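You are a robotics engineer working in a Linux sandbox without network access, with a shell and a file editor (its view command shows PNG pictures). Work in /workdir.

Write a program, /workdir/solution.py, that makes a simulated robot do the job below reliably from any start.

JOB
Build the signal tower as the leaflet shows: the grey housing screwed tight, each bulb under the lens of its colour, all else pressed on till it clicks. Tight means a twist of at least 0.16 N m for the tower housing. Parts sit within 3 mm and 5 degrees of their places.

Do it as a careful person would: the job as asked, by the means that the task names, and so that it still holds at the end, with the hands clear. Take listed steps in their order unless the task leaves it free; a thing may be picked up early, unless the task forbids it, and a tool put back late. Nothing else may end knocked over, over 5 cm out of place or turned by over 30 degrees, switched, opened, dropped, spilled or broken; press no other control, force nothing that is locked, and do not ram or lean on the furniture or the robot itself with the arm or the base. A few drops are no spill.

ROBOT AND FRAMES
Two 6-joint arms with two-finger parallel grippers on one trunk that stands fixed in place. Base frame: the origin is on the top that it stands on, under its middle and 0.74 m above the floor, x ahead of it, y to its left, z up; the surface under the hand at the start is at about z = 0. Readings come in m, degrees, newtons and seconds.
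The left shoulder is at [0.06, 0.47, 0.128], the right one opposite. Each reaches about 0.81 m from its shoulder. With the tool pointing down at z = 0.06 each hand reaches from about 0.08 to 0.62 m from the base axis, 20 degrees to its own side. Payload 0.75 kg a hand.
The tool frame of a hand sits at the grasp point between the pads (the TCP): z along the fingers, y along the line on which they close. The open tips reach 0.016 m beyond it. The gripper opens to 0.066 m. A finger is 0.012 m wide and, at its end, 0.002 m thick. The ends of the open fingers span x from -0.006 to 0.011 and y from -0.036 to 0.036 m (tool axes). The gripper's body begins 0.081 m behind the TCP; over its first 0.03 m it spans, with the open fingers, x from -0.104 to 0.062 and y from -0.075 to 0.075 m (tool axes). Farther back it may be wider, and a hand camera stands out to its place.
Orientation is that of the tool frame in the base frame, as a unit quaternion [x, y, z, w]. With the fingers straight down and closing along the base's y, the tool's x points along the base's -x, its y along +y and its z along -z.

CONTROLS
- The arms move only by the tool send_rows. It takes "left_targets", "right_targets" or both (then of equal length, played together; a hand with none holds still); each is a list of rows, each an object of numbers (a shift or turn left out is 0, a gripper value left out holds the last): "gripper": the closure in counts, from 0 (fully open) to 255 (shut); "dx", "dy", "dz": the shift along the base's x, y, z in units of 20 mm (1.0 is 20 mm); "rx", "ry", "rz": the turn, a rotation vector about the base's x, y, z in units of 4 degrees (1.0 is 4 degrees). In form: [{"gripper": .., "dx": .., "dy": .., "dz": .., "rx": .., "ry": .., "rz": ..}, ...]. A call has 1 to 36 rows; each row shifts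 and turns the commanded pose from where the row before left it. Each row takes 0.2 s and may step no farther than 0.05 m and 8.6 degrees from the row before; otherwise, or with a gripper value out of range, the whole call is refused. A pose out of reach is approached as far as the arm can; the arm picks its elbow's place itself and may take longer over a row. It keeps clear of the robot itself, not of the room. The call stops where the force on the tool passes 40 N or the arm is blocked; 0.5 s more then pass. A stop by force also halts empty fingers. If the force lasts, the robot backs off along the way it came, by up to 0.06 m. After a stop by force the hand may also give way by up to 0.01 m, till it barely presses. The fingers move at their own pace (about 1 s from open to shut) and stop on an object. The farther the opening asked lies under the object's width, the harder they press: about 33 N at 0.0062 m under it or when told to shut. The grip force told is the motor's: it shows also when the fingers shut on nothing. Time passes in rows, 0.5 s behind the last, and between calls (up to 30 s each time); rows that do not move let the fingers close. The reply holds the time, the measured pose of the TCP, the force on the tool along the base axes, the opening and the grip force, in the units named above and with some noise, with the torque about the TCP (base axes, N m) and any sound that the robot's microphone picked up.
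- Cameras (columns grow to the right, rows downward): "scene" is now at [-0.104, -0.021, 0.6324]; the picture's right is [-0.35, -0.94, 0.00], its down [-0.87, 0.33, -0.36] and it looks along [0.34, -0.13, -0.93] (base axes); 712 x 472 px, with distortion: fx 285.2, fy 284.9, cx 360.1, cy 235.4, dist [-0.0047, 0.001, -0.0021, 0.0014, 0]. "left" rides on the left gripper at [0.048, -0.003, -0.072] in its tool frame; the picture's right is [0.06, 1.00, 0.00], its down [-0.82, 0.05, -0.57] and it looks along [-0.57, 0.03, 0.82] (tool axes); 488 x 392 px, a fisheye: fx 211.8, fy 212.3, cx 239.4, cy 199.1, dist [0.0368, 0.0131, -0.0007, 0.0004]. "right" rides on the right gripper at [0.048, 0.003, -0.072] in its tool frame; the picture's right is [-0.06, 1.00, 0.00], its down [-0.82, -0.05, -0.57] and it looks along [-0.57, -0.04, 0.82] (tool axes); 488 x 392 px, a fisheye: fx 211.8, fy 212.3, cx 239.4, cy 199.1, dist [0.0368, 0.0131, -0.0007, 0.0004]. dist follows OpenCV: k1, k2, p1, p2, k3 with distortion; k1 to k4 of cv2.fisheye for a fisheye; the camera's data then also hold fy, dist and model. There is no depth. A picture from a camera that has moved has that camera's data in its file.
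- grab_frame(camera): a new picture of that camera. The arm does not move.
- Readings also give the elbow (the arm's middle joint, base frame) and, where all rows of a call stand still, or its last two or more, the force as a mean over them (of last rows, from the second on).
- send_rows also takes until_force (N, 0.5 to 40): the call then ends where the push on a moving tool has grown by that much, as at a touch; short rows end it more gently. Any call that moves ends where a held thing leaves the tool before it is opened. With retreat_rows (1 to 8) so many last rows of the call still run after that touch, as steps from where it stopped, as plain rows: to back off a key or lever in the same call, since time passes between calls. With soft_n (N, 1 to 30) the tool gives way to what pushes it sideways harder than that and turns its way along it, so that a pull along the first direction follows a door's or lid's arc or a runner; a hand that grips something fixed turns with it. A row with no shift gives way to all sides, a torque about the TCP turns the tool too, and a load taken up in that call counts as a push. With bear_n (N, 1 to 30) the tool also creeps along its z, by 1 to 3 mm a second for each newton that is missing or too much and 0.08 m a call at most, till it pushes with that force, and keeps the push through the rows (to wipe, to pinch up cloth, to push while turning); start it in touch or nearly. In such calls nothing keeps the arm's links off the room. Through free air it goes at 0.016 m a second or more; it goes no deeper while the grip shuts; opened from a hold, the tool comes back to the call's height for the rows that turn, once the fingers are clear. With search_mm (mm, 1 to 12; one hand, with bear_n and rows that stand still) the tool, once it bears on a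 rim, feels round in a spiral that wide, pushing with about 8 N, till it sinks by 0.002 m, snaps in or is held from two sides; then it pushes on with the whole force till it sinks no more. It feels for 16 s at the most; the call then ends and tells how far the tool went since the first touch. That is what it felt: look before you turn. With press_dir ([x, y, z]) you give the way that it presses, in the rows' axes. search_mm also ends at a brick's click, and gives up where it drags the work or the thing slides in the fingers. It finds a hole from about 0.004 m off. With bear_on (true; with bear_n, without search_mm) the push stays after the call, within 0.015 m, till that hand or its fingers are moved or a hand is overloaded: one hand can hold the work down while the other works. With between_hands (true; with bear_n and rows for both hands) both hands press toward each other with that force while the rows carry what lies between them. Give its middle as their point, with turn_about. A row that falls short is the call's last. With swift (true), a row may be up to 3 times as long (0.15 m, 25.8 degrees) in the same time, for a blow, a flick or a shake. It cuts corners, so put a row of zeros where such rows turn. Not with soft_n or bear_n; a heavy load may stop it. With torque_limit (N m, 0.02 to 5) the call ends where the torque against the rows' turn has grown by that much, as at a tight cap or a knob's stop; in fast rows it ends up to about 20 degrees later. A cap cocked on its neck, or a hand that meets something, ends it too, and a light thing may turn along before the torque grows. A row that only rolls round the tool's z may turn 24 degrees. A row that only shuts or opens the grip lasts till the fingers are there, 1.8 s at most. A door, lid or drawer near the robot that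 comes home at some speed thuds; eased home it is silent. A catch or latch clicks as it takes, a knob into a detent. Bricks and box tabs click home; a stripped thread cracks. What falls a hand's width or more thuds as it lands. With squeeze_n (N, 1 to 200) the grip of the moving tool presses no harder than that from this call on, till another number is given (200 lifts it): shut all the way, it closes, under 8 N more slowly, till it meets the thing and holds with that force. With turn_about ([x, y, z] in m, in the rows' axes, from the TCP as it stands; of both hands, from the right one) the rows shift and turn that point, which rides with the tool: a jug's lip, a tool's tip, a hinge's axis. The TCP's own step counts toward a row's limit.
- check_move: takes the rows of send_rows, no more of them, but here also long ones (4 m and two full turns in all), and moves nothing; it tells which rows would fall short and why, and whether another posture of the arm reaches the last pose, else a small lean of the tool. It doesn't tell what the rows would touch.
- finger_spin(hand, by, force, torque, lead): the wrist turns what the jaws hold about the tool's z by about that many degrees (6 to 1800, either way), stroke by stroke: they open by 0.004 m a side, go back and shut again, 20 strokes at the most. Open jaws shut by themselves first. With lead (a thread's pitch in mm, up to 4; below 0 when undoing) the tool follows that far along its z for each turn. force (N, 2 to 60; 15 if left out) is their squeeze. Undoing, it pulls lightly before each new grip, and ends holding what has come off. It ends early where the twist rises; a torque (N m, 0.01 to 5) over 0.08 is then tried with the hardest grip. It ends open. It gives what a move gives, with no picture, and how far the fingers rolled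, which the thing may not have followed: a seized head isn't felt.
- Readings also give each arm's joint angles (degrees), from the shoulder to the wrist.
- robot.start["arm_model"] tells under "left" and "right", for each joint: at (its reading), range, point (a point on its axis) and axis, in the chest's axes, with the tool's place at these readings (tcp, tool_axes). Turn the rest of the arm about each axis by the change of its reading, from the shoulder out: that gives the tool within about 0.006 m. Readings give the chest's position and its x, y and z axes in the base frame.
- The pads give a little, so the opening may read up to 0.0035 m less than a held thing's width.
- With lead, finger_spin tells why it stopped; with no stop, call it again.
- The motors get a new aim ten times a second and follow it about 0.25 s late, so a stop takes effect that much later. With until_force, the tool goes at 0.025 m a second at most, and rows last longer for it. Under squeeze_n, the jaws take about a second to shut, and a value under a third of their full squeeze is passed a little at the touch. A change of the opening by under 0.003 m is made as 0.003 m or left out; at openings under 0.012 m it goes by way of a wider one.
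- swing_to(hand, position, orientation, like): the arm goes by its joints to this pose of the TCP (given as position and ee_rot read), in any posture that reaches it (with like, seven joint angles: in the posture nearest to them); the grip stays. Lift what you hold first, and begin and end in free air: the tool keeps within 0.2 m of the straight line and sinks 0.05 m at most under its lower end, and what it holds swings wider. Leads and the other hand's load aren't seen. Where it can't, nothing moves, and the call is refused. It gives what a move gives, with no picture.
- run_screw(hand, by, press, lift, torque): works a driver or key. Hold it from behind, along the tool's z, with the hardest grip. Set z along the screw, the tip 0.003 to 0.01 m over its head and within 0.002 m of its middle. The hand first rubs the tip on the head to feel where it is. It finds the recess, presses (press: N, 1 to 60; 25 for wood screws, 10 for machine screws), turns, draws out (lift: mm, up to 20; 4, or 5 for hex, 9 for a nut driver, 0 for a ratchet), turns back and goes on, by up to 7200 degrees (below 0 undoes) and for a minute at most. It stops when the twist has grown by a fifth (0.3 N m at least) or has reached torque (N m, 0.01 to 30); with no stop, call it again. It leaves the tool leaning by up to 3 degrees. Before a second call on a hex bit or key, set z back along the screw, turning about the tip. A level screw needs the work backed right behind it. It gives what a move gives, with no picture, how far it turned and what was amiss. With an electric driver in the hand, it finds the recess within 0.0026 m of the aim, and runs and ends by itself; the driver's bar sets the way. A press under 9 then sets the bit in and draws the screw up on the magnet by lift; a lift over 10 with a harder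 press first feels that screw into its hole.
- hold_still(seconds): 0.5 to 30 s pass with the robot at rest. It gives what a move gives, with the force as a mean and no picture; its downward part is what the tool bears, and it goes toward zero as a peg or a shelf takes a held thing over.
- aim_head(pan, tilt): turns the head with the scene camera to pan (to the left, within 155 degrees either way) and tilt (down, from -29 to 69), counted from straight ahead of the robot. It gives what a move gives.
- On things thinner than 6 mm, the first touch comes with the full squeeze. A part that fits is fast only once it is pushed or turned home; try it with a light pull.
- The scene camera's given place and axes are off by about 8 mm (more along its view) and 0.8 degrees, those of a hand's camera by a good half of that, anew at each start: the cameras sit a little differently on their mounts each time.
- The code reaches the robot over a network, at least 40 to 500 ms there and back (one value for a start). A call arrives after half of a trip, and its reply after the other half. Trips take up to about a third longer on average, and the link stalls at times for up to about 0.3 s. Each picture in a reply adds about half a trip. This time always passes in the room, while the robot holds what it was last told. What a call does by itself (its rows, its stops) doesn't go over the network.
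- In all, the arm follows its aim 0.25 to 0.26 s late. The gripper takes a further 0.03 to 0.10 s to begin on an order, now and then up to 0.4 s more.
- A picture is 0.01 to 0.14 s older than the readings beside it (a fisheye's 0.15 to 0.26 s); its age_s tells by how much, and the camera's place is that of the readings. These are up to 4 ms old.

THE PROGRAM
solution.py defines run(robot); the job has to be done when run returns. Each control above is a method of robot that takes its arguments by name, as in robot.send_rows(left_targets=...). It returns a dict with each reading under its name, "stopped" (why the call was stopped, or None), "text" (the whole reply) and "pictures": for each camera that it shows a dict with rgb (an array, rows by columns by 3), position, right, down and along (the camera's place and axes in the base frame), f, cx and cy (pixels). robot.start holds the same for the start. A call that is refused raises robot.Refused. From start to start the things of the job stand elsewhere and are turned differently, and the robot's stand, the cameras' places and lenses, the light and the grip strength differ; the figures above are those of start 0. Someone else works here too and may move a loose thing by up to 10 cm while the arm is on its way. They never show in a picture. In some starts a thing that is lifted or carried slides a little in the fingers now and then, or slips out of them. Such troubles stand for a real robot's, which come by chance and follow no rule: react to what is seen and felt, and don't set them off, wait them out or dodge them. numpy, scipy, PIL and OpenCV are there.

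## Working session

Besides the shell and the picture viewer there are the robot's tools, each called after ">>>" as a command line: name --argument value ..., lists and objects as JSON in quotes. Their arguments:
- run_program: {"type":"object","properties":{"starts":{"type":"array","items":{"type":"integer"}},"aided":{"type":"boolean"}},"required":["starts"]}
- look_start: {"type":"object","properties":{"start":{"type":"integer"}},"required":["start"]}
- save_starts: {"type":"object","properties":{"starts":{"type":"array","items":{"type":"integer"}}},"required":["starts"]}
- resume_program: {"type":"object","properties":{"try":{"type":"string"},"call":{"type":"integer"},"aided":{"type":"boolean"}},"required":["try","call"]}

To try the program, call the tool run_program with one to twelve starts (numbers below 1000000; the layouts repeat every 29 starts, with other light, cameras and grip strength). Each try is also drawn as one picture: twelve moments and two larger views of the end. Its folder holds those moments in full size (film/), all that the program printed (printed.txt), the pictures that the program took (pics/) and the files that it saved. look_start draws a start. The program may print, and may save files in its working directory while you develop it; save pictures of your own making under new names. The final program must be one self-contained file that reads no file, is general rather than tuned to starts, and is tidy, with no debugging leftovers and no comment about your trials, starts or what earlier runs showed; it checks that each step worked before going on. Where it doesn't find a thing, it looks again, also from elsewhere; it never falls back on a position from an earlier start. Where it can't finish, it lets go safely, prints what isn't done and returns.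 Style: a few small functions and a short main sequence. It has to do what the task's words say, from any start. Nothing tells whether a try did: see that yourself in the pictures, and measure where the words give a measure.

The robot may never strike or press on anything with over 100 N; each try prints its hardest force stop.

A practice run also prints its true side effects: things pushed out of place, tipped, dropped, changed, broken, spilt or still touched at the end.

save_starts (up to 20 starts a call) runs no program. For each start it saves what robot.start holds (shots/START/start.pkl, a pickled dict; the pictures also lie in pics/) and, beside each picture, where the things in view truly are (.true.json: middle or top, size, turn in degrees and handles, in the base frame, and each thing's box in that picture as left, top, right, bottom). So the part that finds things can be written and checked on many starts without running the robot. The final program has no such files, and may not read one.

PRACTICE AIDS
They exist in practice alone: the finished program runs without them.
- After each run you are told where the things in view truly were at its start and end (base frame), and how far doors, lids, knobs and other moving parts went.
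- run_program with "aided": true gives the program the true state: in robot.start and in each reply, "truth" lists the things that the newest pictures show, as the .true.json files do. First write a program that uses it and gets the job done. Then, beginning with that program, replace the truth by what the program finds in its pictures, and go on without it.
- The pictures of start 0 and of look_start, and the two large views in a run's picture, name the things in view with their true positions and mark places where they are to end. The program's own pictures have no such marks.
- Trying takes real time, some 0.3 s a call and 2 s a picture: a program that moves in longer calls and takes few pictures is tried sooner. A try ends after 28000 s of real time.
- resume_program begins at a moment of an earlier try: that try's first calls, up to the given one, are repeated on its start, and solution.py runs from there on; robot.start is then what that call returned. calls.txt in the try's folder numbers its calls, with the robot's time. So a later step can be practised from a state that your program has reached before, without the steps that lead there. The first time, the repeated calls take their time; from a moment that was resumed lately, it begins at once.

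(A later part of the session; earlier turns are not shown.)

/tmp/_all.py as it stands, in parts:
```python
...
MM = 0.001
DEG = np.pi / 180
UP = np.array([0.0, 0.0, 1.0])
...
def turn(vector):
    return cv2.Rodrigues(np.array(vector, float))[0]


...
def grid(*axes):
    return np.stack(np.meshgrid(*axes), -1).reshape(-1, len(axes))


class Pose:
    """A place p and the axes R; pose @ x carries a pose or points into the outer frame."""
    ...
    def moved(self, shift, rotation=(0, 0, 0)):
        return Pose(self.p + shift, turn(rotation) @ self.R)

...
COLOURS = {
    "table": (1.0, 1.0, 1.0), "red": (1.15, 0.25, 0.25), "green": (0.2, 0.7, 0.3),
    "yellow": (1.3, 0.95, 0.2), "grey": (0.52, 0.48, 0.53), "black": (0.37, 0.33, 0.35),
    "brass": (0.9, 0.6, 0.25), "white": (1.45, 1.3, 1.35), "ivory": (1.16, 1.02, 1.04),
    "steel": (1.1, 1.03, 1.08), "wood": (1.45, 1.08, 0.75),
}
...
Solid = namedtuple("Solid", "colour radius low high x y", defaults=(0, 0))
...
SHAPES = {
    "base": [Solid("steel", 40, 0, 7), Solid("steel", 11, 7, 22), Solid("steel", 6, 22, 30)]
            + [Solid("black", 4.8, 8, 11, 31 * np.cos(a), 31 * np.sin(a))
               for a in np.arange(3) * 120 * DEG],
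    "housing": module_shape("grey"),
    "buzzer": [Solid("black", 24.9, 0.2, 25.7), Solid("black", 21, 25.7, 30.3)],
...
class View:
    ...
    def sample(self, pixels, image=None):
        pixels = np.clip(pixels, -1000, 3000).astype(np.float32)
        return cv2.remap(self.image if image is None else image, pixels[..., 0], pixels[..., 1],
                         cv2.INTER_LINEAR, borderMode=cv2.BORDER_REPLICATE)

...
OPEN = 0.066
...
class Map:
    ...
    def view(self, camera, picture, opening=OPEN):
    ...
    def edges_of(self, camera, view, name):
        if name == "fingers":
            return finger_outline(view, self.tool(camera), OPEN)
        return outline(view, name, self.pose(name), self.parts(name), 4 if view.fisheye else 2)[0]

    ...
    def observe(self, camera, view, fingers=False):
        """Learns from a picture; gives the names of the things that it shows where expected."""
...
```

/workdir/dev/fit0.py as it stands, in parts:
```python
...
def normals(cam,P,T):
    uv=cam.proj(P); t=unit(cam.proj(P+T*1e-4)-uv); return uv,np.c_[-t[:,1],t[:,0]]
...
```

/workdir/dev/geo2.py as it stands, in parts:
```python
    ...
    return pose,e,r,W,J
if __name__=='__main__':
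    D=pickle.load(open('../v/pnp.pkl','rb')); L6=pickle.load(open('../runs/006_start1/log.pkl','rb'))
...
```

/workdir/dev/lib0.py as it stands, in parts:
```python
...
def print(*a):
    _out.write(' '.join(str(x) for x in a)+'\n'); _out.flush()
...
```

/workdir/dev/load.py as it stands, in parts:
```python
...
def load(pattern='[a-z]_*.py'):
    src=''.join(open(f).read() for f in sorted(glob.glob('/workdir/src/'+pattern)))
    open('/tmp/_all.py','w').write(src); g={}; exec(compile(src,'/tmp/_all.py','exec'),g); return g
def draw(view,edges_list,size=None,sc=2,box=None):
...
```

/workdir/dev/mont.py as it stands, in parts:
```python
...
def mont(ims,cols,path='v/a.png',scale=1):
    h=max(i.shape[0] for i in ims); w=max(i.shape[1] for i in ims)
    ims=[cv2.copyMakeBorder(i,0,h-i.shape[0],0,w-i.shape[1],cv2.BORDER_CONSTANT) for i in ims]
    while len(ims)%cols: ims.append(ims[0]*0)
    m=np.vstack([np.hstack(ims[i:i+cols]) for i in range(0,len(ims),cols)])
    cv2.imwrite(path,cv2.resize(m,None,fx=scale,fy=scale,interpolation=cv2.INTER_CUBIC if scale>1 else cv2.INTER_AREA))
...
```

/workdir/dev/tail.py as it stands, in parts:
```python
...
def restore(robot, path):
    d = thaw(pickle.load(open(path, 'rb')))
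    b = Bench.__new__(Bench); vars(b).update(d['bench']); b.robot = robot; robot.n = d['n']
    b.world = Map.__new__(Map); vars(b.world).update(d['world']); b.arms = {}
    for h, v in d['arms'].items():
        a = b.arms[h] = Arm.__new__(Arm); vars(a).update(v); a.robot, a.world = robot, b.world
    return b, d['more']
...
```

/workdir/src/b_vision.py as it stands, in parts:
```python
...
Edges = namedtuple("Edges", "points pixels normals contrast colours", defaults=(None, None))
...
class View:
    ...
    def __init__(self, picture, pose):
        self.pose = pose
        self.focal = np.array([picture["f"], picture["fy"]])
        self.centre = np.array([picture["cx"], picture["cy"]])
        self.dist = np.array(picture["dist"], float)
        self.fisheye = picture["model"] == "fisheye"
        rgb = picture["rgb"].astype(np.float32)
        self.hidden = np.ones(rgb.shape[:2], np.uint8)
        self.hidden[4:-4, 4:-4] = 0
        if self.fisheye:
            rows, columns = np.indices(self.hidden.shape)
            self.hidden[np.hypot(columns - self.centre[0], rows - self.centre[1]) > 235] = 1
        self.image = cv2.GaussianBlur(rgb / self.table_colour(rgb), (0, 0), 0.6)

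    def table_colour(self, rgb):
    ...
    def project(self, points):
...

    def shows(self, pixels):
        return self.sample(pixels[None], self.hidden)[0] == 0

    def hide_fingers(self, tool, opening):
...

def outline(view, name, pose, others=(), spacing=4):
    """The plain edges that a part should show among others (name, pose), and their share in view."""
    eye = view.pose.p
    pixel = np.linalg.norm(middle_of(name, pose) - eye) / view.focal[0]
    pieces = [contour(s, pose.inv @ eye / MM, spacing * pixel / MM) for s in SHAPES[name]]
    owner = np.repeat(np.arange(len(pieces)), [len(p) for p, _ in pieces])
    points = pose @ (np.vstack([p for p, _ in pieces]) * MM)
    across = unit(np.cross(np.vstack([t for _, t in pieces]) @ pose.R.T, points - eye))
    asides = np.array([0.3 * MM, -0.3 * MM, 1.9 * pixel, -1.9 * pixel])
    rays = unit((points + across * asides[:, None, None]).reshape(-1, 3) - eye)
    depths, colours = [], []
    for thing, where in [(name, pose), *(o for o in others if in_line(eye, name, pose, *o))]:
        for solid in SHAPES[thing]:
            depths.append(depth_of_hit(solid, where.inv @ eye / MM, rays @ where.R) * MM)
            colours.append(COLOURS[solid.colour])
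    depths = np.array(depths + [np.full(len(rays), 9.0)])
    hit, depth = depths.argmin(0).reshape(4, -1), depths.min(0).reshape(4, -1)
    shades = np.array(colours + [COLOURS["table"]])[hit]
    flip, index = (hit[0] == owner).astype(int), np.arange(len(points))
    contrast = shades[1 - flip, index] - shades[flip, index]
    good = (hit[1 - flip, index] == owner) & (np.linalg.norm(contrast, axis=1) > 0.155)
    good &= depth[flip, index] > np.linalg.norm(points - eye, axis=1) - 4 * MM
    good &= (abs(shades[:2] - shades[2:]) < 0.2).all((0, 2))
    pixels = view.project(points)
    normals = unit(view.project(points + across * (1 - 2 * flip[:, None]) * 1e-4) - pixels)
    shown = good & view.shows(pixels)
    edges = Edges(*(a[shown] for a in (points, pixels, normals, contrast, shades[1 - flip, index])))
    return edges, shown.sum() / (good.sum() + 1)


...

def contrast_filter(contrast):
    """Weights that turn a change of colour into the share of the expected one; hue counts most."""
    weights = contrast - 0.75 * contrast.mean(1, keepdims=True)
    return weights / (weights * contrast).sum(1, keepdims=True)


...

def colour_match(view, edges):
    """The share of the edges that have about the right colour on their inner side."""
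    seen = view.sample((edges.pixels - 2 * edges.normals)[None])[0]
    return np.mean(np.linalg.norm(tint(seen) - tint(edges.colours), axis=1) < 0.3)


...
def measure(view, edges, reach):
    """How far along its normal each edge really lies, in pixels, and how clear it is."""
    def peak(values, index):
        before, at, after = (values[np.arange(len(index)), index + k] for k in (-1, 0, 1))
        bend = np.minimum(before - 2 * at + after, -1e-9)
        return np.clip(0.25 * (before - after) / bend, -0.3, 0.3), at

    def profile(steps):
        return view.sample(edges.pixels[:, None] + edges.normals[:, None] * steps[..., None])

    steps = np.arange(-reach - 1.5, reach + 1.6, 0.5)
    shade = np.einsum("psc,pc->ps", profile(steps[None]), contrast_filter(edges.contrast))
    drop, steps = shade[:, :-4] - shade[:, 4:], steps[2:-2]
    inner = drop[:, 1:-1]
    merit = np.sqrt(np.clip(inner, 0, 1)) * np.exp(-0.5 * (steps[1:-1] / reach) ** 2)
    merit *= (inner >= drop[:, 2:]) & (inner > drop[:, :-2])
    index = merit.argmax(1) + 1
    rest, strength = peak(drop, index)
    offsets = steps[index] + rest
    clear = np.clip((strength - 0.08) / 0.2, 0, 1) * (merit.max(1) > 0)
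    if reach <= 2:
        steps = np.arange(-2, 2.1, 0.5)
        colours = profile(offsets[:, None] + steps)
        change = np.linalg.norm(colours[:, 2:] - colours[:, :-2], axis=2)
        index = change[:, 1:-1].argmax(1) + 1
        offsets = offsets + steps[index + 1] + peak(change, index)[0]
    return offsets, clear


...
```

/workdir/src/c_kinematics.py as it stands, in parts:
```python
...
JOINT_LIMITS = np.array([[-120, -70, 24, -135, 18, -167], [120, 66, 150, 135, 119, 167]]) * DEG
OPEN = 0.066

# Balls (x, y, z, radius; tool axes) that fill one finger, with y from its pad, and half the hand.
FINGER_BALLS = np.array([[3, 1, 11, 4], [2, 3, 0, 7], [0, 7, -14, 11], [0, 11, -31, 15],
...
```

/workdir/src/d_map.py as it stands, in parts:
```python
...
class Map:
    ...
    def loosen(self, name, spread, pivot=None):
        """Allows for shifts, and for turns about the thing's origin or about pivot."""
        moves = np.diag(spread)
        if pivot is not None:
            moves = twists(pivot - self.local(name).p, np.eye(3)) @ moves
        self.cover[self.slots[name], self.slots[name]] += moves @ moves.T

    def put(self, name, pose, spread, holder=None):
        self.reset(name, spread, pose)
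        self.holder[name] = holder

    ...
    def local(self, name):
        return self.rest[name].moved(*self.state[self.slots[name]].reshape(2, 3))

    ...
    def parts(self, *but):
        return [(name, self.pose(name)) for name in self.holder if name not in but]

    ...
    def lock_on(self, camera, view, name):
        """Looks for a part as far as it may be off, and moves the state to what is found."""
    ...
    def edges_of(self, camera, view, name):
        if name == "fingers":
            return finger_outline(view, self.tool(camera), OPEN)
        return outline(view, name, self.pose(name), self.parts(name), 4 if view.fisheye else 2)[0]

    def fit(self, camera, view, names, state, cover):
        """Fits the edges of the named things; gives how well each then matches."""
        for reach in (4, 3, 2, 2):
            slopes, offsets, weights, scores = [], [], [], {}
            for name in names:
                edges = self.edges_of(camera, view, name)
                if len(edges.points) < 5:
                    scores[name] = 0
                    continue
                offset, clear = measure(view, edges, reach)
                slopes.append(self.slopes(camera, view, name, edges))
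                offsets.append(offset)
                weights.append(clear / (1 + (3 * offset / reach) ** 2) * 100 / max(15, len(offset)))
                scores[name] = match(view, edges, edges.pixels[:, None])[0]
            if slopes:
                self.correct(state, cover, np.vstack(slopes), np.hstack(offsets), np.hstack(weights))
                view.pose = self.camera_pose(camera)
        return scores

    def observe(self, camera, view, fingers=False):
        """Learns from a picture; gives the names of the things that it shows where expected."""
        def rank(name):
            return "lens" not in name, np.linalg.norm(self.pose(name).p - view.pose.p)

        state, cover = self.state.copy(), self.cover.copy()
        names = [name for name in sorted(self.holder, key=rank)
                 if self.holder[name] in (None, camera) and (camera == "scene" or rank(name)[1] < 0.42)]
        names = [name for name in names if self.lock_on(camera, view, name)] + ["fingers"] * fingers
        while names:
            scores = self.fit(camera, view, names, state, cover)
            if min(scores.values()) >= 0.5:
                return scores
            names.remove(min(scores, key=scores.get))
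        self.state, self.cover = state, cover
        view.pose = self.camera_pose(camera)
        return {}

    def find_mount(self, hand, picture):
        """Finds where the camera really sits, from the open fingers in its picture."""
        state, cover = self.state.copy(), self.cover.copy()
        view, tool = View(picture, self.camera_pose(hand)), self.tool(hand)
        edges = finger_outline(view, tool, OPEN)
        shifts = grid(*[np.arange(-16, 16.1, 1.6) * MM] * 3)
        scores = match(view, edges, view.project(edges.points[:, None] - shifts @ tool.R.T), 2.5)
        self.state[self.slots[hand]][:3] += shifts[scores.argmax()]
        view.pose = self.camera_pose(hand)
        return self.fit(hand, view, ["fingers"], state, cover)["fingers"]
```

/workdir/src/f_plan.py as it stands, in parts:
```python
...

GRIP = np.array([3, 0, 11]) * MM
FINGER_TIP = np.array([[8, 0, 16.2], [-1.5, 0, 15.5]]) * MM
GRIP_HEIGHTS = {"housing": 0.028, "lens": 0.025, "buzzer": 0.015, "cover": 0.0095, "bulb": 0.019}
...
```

```bash
cd /workdir; cat runs/014_start1/out.txt | cut -c1-230
```

```text
  #1 t5 l 20r follow  F [-0.9  0.  -2.3] Tz 0.00 w 66.0 
      miss [-0.4 -0.9 -1.5] dq [-43 -16  41  23 -36 -41] q [  0 -25 110   0  95   0]
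  #2 t7 r 7r follow  F [2.  0.  0.5] Tz -0.04 w 66.0 
      miss [ 0.6  0.4 -1.2] dq [10 33 -2  0  3 10] q [  0 -25 110   0  95   0]
  #4 LOOK scene 0.0s
  #5 t17 l 17r follow  F [ 2.4 -4.4  0.8] Tz 0.00 w 66.0 
      miss [-1.3 -1.5 -3.1] dq [-35  20  28  25 -44  -4] q [-58  22  72   0  91   2]
  #6 LOOK left 0.2s yl:0.93 rl:0.97 gb:0.96 bas:1.00 rb:1.00 cov:0.86 fin:1.00
  #7 t20 l 10r follow  F [ 3.  -2.2 -1.8] Tz -0.07 w 66.0 
      miss [ 0.3 -0.4 -3.7] dq [-43  47  16  85 -68 -69] q [-44 -17 131 -28  38  49]
  #8 LOOK left 0.1s yl:0.94 yb:1.00 gb:0.84 bas:1.00 rb:0.96 fin:0.95
  #9 t23 l 10r follow  F [0.7 0.  0.4] Tz -0.01 w 66.0 
      miss [ 0.6  0.3 -1.9] dq [ -3  26  -7  28  14 -34] q [-66  17  81   2  67  -7]
  #10 LOOK left 0.1s rl:0.98 bas:1.00 gb:0.96 rb:1.00 yb:1.00 cov:0.91 fin:1.00
  #11 t29 l 20r follow  F [ 1.9 -1.6  1. ] Tz -0.02 w 66.0 
      miss [ 0.9 -0.2 -1.5] dq [  6 -16  56   8 -75  -5] q [-71  29  63   5  87 109]
  #12 LOOK left 0.1s bas:1.00 rb:0.94 cov:0.98 fin:1.00
  #13 t35 l 27r follow  F [1.6 0.  2.5] Tz -0.01 w 66.0 
      miss [-1.5 -0.3 -1. ] dq [-26 -13  30  21   9 -58] q [  0 -25 110   0  95   0]
  #14 t39 r 15r follow  F [ 2.8  3.2 -1.2] Tz -0.05 w 66.0 
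      miss [ 1.6  1.5 -1.8] dq [  2  67 -65  -7  22 -19] q [44 19 77  0 89 -1]
  #15 LOOK right 0.2s gl:0.74 rl:0.96 cov:1.00 bas:1.00 fin:1.00
  #16 t43 r 11r follow  F [ 0.1  2.3 -0.7] Tz 0.01 w 66.0 
      miss [-0.6  0.5 -1.7] dq [ -1  18   9  23 -24  18] q [ 66 -15 129 -37  48  72]
  #17 LOOK right 0.1s gl:0.94 rl:0.99 cov:0.98 hou:0.98 rb:0.79 bas:1.00 gb:0.93 fin:0.90
  #18 t46 r 11r follow  F [-0.9 -2.7 -1.9] Tz 0.00 w 66.0 
      miss [-0.3 -1.1 -1.7] dq [ -6   1  25  14   2 -34] q [67 17 81 -2 67  7]
  #19 LOOK right 0.1s rl:0.95 yl:0.91 cov:1.00 bas:1.00 rb:0.88 gb:0.94 yb:1.00 fin:1.00
  #20 t51 r 20r follow  F [-3.5 -8.4 -3.9] Tz -0.03 w 66.0 
      miss [ 1.2 -0.8  0.4] dq [  7 -34  52 -57 -45  15] q [  71   29   62   -5   88 -109]
  #21 LOOK right 0.1s bas:1.00 gb:0.80 rb:0.98 cov:0.97 fin:1.00
  #22 t58 r 27r follow  F [ 0.6 -0.6  1.2] Tz 0.04 w 66.0 
      miss [-1.  -0.2  0. ] dq [ 2 -6  4 -9 22  1] q [  0 -25 110   0  95   0]
  #24 LOOK scene 0.1s yl:0.98 rl:1.00 gl:0.96 bas:1.00 cov:1.00 rb:0.97 gb:0.99 buz:1.00 yb:1.00 hou:0.98
left joint err [ 0.6 -0.1 -0.1 -0.6 -1.   2.6] mount [-0.3  1.5 -4.5]
right joint err [ 1.8  1.  -1.3 -4.7  0.2  2.5] mount [  8.8   1.7 -10.5]
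base [272.7  -1.2  -0. ] leaflet [519.9   5.3]
== checkpoint survey call 24 t 59 real 149
PLAN green bulb at [366.2  24.5   7.9] left -90 cost 3.7 [403.  320.    7.9] 0.3s
  #25 t65 l 20r follow  F [ 6.2 -7.   2.2] Tz 0.00 w 40.0 
      miss [ 0.8 -0.7  0.2] dq [  6  44 -84 -10  51 -10] q [-53  43  49   0  88 -65]
  #26 LOOK left 0.1s rl:0.95[ 3.8 -1.4 -0.4]tilt 0.0/0.0 gb:0.91[ 2.8 -0.6 -0.1]tilt 90.0/90.0 rb:1.00 bas:1.00
  #27 t67 l 4r follow  F [ 6.9 -8.6  2.9] Tz 0.00 w 40.0 
      miss [ 2.2  0.2 -0.5] dq [ 18  26 -38   5   4  -1] q [-54  43  49   0  88 -65]
  #28 t70 l 8r follow  F [ 0.3 -0.4  0.1] Tz -0.02 w 40.0 
      miss [ 0.6 -0.7 -0.8] dq [  4  41 -62  -9  34  -9] q [-54  46  57   0  78 -65]
  #29 LOOK left 0.1s gb:0.84[ 2.5 -0.1 -0.1]tilt 90.0/90.0 rb:0.98
  #30 t72 l 4r follow  F [-6.5 10.1 -0.5] Tz -0.01 w 40.0 
      miss [-0.8  0.2 -0.5] dq [  2   0  10 -19   6  23] q [-53  46  58   0  76 -65]
  #31 t73 l 3r follow  F [-1.3  0.1 -0.7] Tz -0.04 w 40.0 
      miss [ 0.7 -1.8  1.6] dq [ -7   4 -39   4  -2  10] q [-53  46  58   0  76 -65]
  #32 t74 l 3r follow  F [-6.9  7.2 -0.8] Tz 0.00 w 40.0 
      miss [-0.6  0.7  1. ] dq [  8  -3 -15 -24  49  -4] q [-53  46  58   0  76 -65]
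  #33 t76 l 3r follow  F [-3.9  5.6 -2.1] Tz -0.03 w 40.0 
      miss [ 0.3 -0.2 -1.4] dq [  1  20 -11   1  -5  18] q [-53  46  58   0  76 -65]
  #34 LOOK left 0.1s gb:0.80[ 2.3 -0.1 -0.1]tilt 90.0/90.0 rb:0.94
  #35 t78 l 1r grip  F [ 1.3 -1.5 -0.3] Tz 0.02 w 14.9 
  #36 t80 l 8r follow  F [-2.2  3.6 -2.3] Tz 0.00 w 14.9 
      miss [-0.2  0.2 -2.6] dq [ 0 23  8  0 -6  1] q [-54  43  49   0  88 -65]
  #37 LOOK left 0.1s rl:0.95[ 3.5 -1.1 -0.4]tilt 0.0/0.0 gb:0.87[2.5 0.5 0.6]tilt 87.1/90.0 rb:1.00 yb:1.00 | held gb [3.7 0.1 9.4] sl -87.2 y -0.1
  #38 t85 l 18r follow  F [-1.6  1.  -2.3] Tz -0.02 w 14.9 
      miss [ 0.3  0.2 -1.2] dq [ -7   2  22  23 -42 -26] q [-22  11 101   0  67 -22]
  #39 LOOK left 0.0s gb:0.85[2.4 0.5 1.4]tilt 86.8/90.0 | held gb [3.7 0.1 9.3] sl -87.1 y -0.0
  #40 t88 l 8r follow  F [-5.8  2.3 -1.9] Tz 0.04 w 14.9 
      miss [-0.6  0.  -1.8] dq [ -4  29  -3   5   6 -10] q [-22  19 104  -1  60 -21]
  #41 LOOK left 0.1s gb:0.94[2.7 0.8 1.5]tilt 90.1/94.0 | held gb [3.7 0.1 9.2] sl -87.0 y -0.0
  #42 t90 l 4r follow  F [-4.5  1.   3.1] Tz 0.05 w 14.9 
      miss [ 0.  -0.1  2.1] dq [  7 -25  -6 -19  23   9] q [-22  20 105  -1  58 -21]
  #43 t91 l 3r follow  F [-2.9  0.9  3.3] Tz -0.02 w 14.9 
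      miss [ 0.5 -0.4  2.1] dq [-14 -21 -14  27  18 -26] q [-22  20 105  -1  58 -21]
  #44 t92 l 3r follow  F [1.2 1.3 5.6] Tz 0.02 w 14.9 
      miss [ 0.8 -0.6  1.8] dq [-14 -27   1  25 -17 -36] q [-22  20 105  -1  58 -21]
  #45 t94 l 3r follow  F [ 0.4 -0.7  3.5] Tz 0.00 w 14.9 
      miss [ 1.  -0.6  1.9] dq [  1 -18 -15  -9   3   9] q [-22  20 105  -1  58 -21]
  #46 t95 l 1r grip  F [-1.2  1.   1.6] Tz 0.00 w 39.8 
  #47 t98 l 8r follow  F [-1.6  0.5  0.4] Tz -0.01 w 39.8 
      miss [-1.9  0.2 -1.4] dq [-18   0  30  20   4  -7] q [-22  13  99  -1  71 -21]
  #48 LOOK left 0.1s gb:0.89[ 2.1 -1.4 -0.1]tilt 90.0/90.0
PLAN green bulb at [404.1 323.6   7.9] left -58 cost 0.9 None 0.0s
  #49 t100 l 8r follow  F [-2.5  1.4 -1.2] Tz -0.01 w 39.8 
      miss [-0.4  0.7 -3.4] dq [-3 46  5 21  0 15] q [-17  33  74  -9 104 -17]
  #50 LOOK left 0.1s gb:0.98[ 2.2 -1.1 -0.1]tilt 90.0/90.0
  #51 t102 l 4r follow  F [-4.6  1.7  0. ] Tz 0.00 w 39.8 
      miss [-0.1  0.4  0.9] dq [ -3 -18   8  14  -1  11] q [-17  33  74  -9 104 -16]
  #52 t105 l 8r follow  F [-5.5  1.6 -2.2] Tz 0.08 w 39.8 
      miss [-0.7  0.  -3.9] dq [ -7  40  16  10 -31  -7] q [-17  38  79  -9  95 -15]
  #53 t106 l 4r follow  F [ 1.8 -0.2 -1.2] Tz -0.01 w 39.8 
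      miss [ 0.6 -0.3 -0.5] dq [-10  17 -24  18   7  -6] q [-17  38  79  -9  95 -15]
  #54 LOOK left 0.0s gb:0.92[ 2.2 -0.8 -0.1]tilt 90.0/90.0
  #55 t109 l 4r follow  F [-3.5  1.4 -1.6] Tz 0.02 w 39.8 
      miss [ 0.1 -0.7 -1.3] dq [-10  23 -15   1  -2 -34] q [-17  39  79  -9  93 -15]
  #56 t110 l 3r follow  F [-6.4  2.2 -0.7] Tz 0.02 w 39.8 
      miss [ 0.1  0.3 -0.6] dq [ 4 10 -4  1  1 -8] q [-17  39  79  -9  93 -15]
  #57 LOOK left 0.0s gb:0.89[ 1.6 -0.5 -0.1]tilt 90.0/90.0
  #58 t112 l 1r grip  F [-0.4  1.2 -1. ] Tz -0.06 w 14.5 
  #59 t114 l 8r follow  F [-6.2  2.5 -1.7] Tz 0.02 w 14.5 
      miss [-1.   0.5  0.4] dq [ -7 -19  26  18   1   2] q [-17  33  74  -9 104 -17]
  #60 LOOK left 0.1s gb:0.93[ 2.9  1.  -0.5]tilt 86.7/90.0 yb:0.91 | held gb [ 4.1  0.1 10.1] sl -54.5 y -0.1
  #61 t121 l 29r follow  F [-4.2 12.9 -2.3] Tz -0.14 w 14.5 
      miss [ 0.4  1.5 -0.9] dq [  6  15 -43 -66  79  16] q [-68  50  47  45  46 -60]
  #62 t123 l 6r follow  F [ 0.3 -1.3 -1.3] Tz 0.00 w 14.5 
      miss [-0.2  1.1 -6.3] dq [ -5  57 -20 -11  54 -15] q [-68  51  50  48  42 -65]
  #63 LOOK left 0.1s rl:0.93[ 3.3  0.8 -0.4]tilt 0.0/0.0 gl:0.93 | held gb [ 4.   0.  10.2] sl -54.5 y -0.1
  #64 LOOK left 0.1s rl:0.94[ 3.3  1.1 -0.4]tilt 0.0/0.0 gl:0.94 | held gb [ 4.   0.  10.2] sl -54.5 y -0.1
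```

```bash
cd /workdir; cat > dev/show.py <<'E'
import sys; sys.path.insert(0,'/workdir/dev'); from load import *; from mont import mont
import numpy as np,cv2
src=''.join(open(f).read() for f in sorted(glob.glob('/workdir/src/[a-z]_*.py')))+open('/workdir/dev/tail.py').read()
open('/tmp/_all.py','w').write(src); exec(compile(src,'/tmp/_all.py','exec'))
np.set_printoptions(precision=2)
class R0: n=0
def get(run,k):
    path=glob.glob(f'/workdir/runs/{run}*')[0]+f'/look_{k:03d}.pkl'; d=pickle.load(open(path,'rb')); d['more']={}
    pickle.dump(d,open('/tmp/_d.pkl','wb')); b,_=restore(R0(),'/tmp/_d.pkl'); cam=d['camera']
    op=b.arms[cam].opening if cam!='scene' else OPEN
    v=b.world.view(cam,d['picture'],op)
    return b,v,cam,d
def pic(run,k,focus=None,size=420,redo=True):
    b,v,cam,d=get(run,k); w=b.world
    if redo: print(k,{n:round(float(s),2) for n,s in w.observe(cam,v).items()})
    E=[w.edges_of(cam,v,n) for n in (focus or w.holder) if n in w.holder]; E=[e for e in E if len(e.points)]
    im=draw(v,E,size=size) if focus and E else draw(v,E,sc=size/392)
    cv2.putText(im,str(k),(3,14),0,0.5,(0,255,255),1); return im
if __name__=='__main__':
    a=sys.argv; focus=a[3].split(',') if len(a)>3 and a[3] else None
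    mont([pic(a[1],k,focus,int(a[5]) if len(a)>5 else 420) for k in eval(a[2])],int(a[4]) if len(a)>4 else 3)
E
ls -l --time-style=full-iso runs/014_start1/*.pkl runs/014_start1/film.png | awk '{print $7,$9}' | cut -c1-8,19-; python3 dev/show.py 014 "[34,37,39,57,60,63]" "green bulb" 3 400
```

```text
16:55:33 runs/014_start1/ck_survey.pkl
00:00:00 runs/014_start1/film.png
16:53:25 runs/014_start1/look_004.pkl
16:53:49 runs/014_start1/look_006.pkl
16:53:58 runs/014_start1/look_008.pkl
16:54:06 runs/014_start1/look_010.pkl
16:54:20 runs/014_start1/look_012.pkl
16:54:44 runs/014_start1/look_015.pkl
16:54:54 runs/014_start1/look_017.pkl
16:55:01 runs/014_start1/look_019.pkl
16:55:14 runs/014_start1/look_021.pkl
16:55:33 runs/014_start1/look_024.pkl
16:55:48 runs/014_start1/look_026.pkl
16:55:58 runs/014_start1/look_029.pkl
16:56:14 runs/014_start1/look_034.pkl
16:56:29 runs/014_start1/look_037.pkl
16:56:45 runs/014_start1/look_039.pkl
16:56:55 runs/014_start1/look_041.pkl
16:57:28 runs/014_start1/look_048.pkl
16:57:35 runs/014_start1/look_050.pkl
16:57:50 runs/014_start1/look_054.pkl
16:57:59 runs/014_start1/look_057.pkl
16:58:13 runs/014_start1/look_060.pkl
16:58:44 runs/014_start1/look_063.pkl
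16:58:47 runs/014_start1/look_064.pkl
34 {'green bulb': 0.8, 'red bulb': 0.94}
37 {'red lens': 0.95, 'green bulb': 0.87, 'red bulb': 1.0, 'yellow bulb': 1.0}
39 {'green bulb': 0.85}
57 {'green bulb': 0.89}
60 {'green bulb': 0.93, 'yellow bulb': 0.91}
63 {'red lens': 0.93, 'green lens': 0.93}
```

View /workdir/v/a.png

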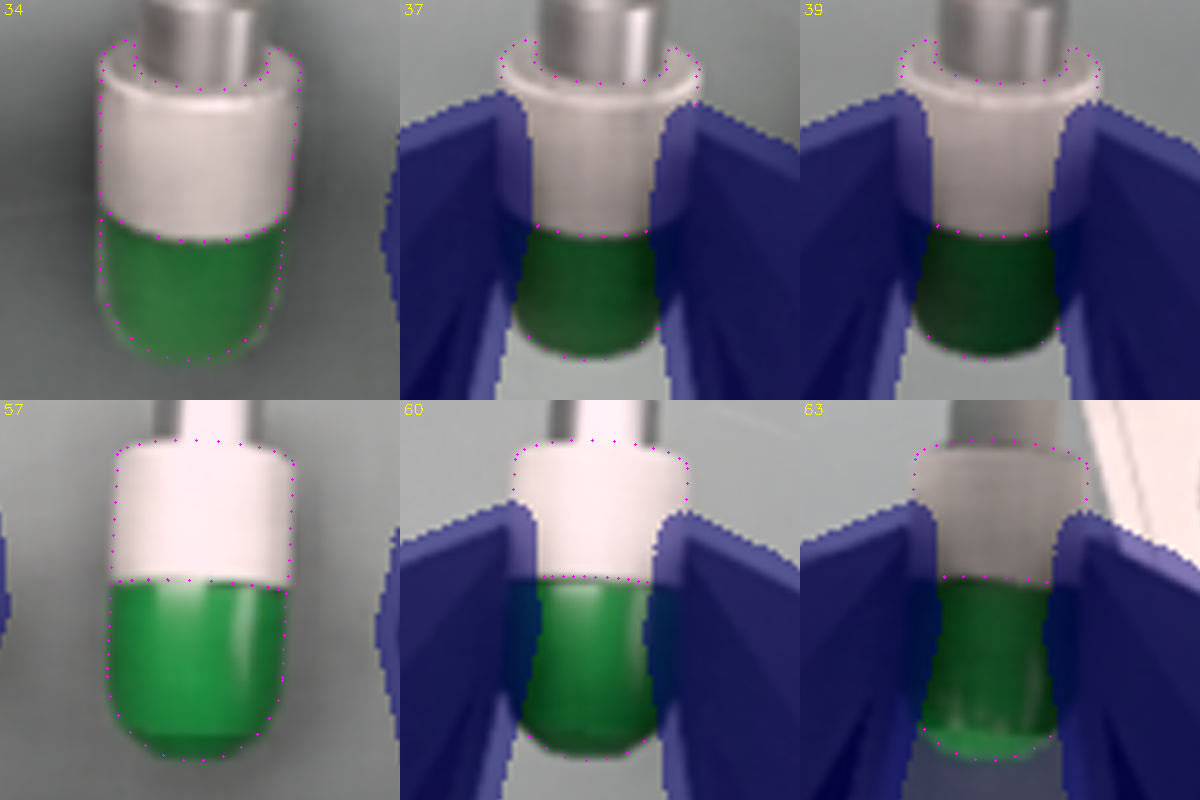

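```bash
cd /workdir; python3 - <<'E'
import sys; sys.path.insert(0,'dev'); from show import *
ims=[]
for k in (60,63):
    b,v,cam,d=get('014',k); im=d['picture']['rgb'][:,:,::-1][60:330,100:380]
    ims.append(cv2.resize(im,None,fx=2.6,fy=2.6,interpolation=cv2.INTER_CUBIC))
    print(np.round(v.sample(np.array([[[150,230.],[330,230],[205,215],[275,215]]]))[0],2))
mont(ims,2)
E
```

```text
[[0.18 0.17 0.18]
 [0.24 0.23 0.23]
 [0.21 0.23 0.21]
 [0.22 0.21 0.21]]
[[0.16 0.15 0.15]
 [0.16 0.16 0.16]
 [0.22 0.22 0.21]
 [0.15 0.15 0.15]]
```

View /workdir/v/a.png

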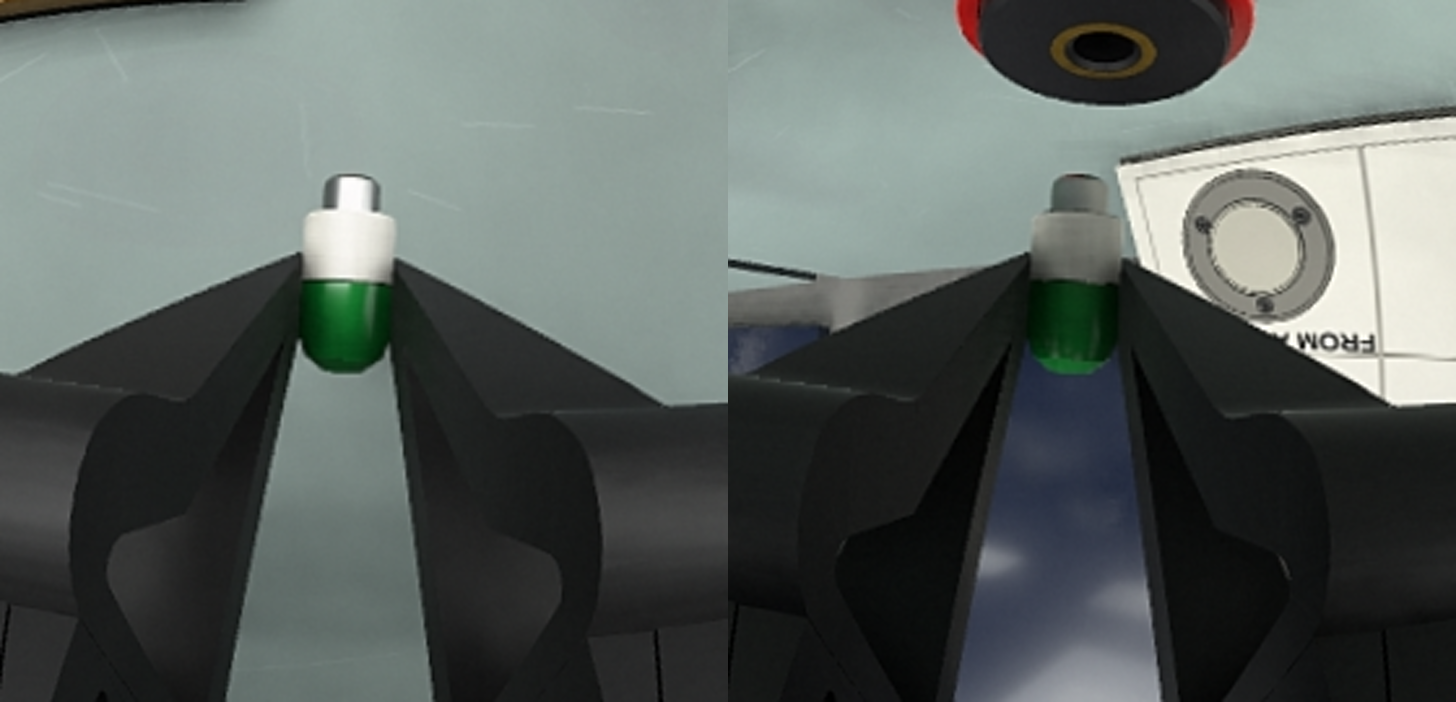

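```bash
cd /workdir; ls runs/014_start1 | head -30 | tr '\n' ' '; sed -n 26,32p runs/014_start1/calls.txt | cut -c1-300; python3 -c "
import json;d=json.load(open('shots/1/pics/000_scene.true.json'))
for t in d['things']: print({k:v for k,v in t.items() if k in ('name','size')})"
```

```text
calls.txt ck_survey.pkl film film.png look_004.pkl look_006.pkl look_008.pkl look_010.pkl look_012.pkl look_015.pkl look_017.pkl look_019.pkl look_021.pkl look_024.pkl look_026.pkl look_029.pkl look_034.pkl look_037.pkl look_039.pkl look_041.pkl look_048.pkl look_050.pkl look_054.pkl look_057.pkl look_060.pkl look_063.pkl look_064.pkl out.txt pics printed.txt 26 65.4 s grab_frame
27 67.2 s send_rows
28 69.6 s send_rows
29 69.8 s grab_frame
30 71.6 s send_rows
31 73.0 s send_rows
32 74.3 s send_rows
{'name': 'tower housing', 'size': [0.05, 0.05, 0.045]}
{'name': 'green bulb', 'size': [0.016, 0.016, 0.034]}
{'name': 'green lens', 'size': [0.05, 0.05, 0.045]}
{'name': 'yellow bulb', 'size': [0.016, 0.016, 0.034]}
{'name': 'yellow lens', 'size': [0.05, 0.05, 0.045]}
{'name': 'red bulb', 'size': [0.016, 0.016, 0.034]}
{'name': 'red lens', 'size': [0.05, 0.05, 0.045]}
{'name': 'tower buzzer', 'size': [0.05, 0.05, 0.031]}
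{'name': 'tower cover', 'size': [0.05, 0.05, 0.017]}
{'name': 'bulb block', 'size': [0.14, 0.04, 0.016]}
{'name': 'signal tower leaflet', 'size': [0.42, 0.193, 0.265]}
```

```bash
cd /workdir; python3 - <<'E'
s=open('src/b_vision.py').read()
s=s.replace('''            self.hidden[np.hypot(columns - self.centre[0], rows - self.centre[1]) > 235] = 1
''','''            self.hidden[np.hypot(columns - self.centre[0], rows - self.centre[1]) > 235] = 1
        self.margin = self.hidden.copy()
''')
s=s.replace('''    def shows(self, pixels):
        return self.sample(pixels[None], self.hidden)[0] == 0
''','''    def shows(self, pixels, held=False):
        return self.sample(pixels[None], self.margin if held else self.hidden)[0] == 0
''')
s=s.replace('''def outline(view, name, pose, others=(), spacing=4):
    """The plain edges that a part should show among others (name, pose), and their share in view."""
''','''def outline(view, name, pose, others=(), spacing=4, held=False):
    """The plain edges that a part should show among others (name, pose), and their share in view.

    A held part shows before the fingers, in any light: its edges have no expected contrast."""
''')
s=s.replace('''colours + [COLOURS["table"]])[hit]''','''colours + [(9, 9, 9) if held else COLOURS["table"]])[hit]''')
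s=s.replace('''    shown = good & view.shows(pixels)
    edges = Edges(*(a[shown] for a in (points, pixels, normals, contrast, shades[1 - flip, index])))
    return edges, shown.sum() / (good.sum() + 1)
''','''    shown = good & view.shows(pixels, held)
    edges = Edges(*(a[shown] for a in (points, pixels, normals, contrast, shades[1 - flip, index])))
    return edges._replace(contrast=None) if held else edges, shown.sum() / (good.sum() + 1)
''')
a=s.index('def contrast_filter'); b=s.index('def colour_match')
s=s[:a]+'''def edge_strength(edges, inner, outer):
    """The change of colour (points by sets by 3) as a share of the expected one; hue counts most."""
    if edges.contrast is None:
        return np.linalg.norm(inner - outer, axis=-1) / (inner + outer + 0.25).mean(-1) * 2.2
    weights = edges.contrast - 0.75 * edges.contrast.mean(1, keepdims=True)
    weights /= (weights * edges.contrast).sum(1, keepdims=True)
    return np.einsum("psc,pc->ps", inner - outer, weights)


def match(view, edges, pixels, reach=1.5):
    """How well the picture shows the edges at each set of pixels (points by sets by 2), up to 1."""
    aside = edges.normals[:, None] * reach
    strength = edge_strength(edges, view.sample(pixels - aside), view.sample(pixels + aside))
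    return np.clip(strength / 0.5, -0.3, 1).mean(0)


'''+s[b:]
s=s.replace('''    shade = np.einsum("psc,pc->ps", profile(steps[None]), contrast_filter(edges.contrast))
    drop, steps = shade[:, :-4] - shade[:, 4:], steps[2:-2]
''','''    colours = profile(steps[None])
    drop, steps = edge_strength(edges, colours[:, :-4], colours[:, 4:]), steps[2:-2]
''')
open('src/b_vision.py','w').write(s)

s=open('src/d_map.py').read()
s=s.replace('''        return outline(view, name, self.pose(name), self.parts(name), 4 if view.fisheye else 2)[0]
''','''        if self.holder[name]:
            return outline(view, name, self.pose(name), spacing=3, held=True)[0]
        return outline(view, name, self.pose(name), self.parts(name), 4 if view.fisheye else 2)[0]
''')
s=s.replace('''                weights.append(clear / (1 + (3 * offset / reach) ** 2) * 100 / max(15, len(offset)))
''','''                weight = 25 if self.holder.get(name) else 100
                weights.append(clear / (1 + (3 * offset / reach) ** 2) * weight / max(15, len(offset)))
''')
s=s.replace('''        names = [name for name in names if self.lock_on(camera, view, name)] + ["fingers"] * fingers
''','''        names = [name for name in names if self.holder[name] or self.lock_on(camera, view, name)]
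        names += ["fingers"] * fingers
''')
s=s.replace('''    def find_mount(self''','''    def follow_slip(self, view, name, reach):
        """Looks whether a held part has slid or swung between the pads, and goes along with it."""
        tool, held = self.tool(self.holder[name]), self.local(name)
        steps = np.arange(-reach, reach + 0.1) * MM
        shifts = grid(steps, [0], steps)
        best = -np.inf, None, None
        for swing in np.arange(-reach, reach + 0.1) * 3 * DEG:
            trial = Pose(GRIP, turn([0, swing, 0])) @ held.moved(-GRIP)
            edges = outline(view, name, tool @ trial, held=True)[0]
            if len(edges.points) > 10:
                scores = match(view, edges, view.project(edges.points[:, None] + shifts @ tool.R.T), 1.2)
                slip = np.hypot(np.linalg.norm(shifts, axis=1), swing * 0.02)
                scores -= 0.04 * (slip > 0.1 * MM) + 8 * slip
                best = max(best, (scores.max(), slip[scores.argmax()], trial.moved(shifts[scores.argmax()])),
                           key=lambda found: found[0])
        if best[1] and best[1] > 0.1 * MM:
            self.put(name, best[2], np.zeros(6), self.holder[name])
            self.loosen(name, [0.002, 0.0003, 0.002, 0.5 * DEG, 5 * DEG, 0.5 * DEG], GRIP)
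        return best[:2]

    def find_mount(self''')
open('src/d_map.py','w').write(s)
s=open('src/f_plan.py').read()
s=s.replace("GRIP = np.array([3, 0, 11]) * MM\n","")
open('src/f_plan.py','w').write(s)
s=open('src/c_kinematics.py').read()
s=s.replace("OPEN = 0.066\n","OPEN = 0.066\nGRIP = np.array([3, 0, 11]) * MM\n")
open('src/c_kinematics.py','w').write(s)
E
cat > /tmp/t.py <<'E'
import sys; sys.path.insert(0,'dev'); from show import *
import time
n='green bulb'
# shape fit on lying, near views
import scipy.optimize as so
def shape(p):
    rp,hp,rc,hc,rd,top,h0=p
    return [Solid("steel", rp, h0, hp), Solid("white", rc, hp, hc),Solid('green', rd, hc, top-rd), Solid('green', rd, top-rd, top-rd)]
V=[]
for k in (29,34,54,57):
    b,v,cam,d=get('014',k); b.world.observe(cam,v); V.append((v,b.world.pose(n)))
def data(p,dp):
    SHAPES[n]=shape(p); out=[]
    for (v,pose),x in zip(V,dp.reshape(-1,3)):
        ps=pose.moved([x[0]*MM,x[1]*MM,0],UP*x[2]*DEG); e=outline(v,n,ps,spacing=2,held=True)[0]; o,c=measure(v,e,2); out.append((ps,e,o,c))
    return out
p=np.array([5.3,7,7.9,18.7,7.8,34,0]); dp=np.zeros(12)
def cost(z):
    D=data(z[:7],z[7:]); return np.mean([ (c*np.log1p((o/0.5)**2)).sum()/c.sum() for ps,e,o,c in D])+0.02*(z[5]+z[6]-34)**2
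r=so.minimize(cost,np.r_[p,dp],method='Powell',options=dict(maxfev=2500,xtol=0.03,direc=np.eye(19)*0.2),bounds=[(a-1.5,a+1.5) for a in np.r_[p,dp]])
print(cost(np.r_[p,dp]),r.fun,r.x)
D=data(r.x[:7],r.x[7:]); mont([draw(v,[d[1]],size=400) for (v,_),d in zip(V,D)],4)
E
time python3 /tmp/t.py
```

```text
0.6359773873082148 0.4387264203574767 [ 4.94  7.21  7.93 18.61  7.83 34.22  0.36 -0.1  -0.01 -0.09 -0.08  0.28 -1.44  0.03 -0.09  0.22 -0.01 -0.01 -0.03]
real	0m10.627s
user	0m10.160s
sys	0m0.141s
```

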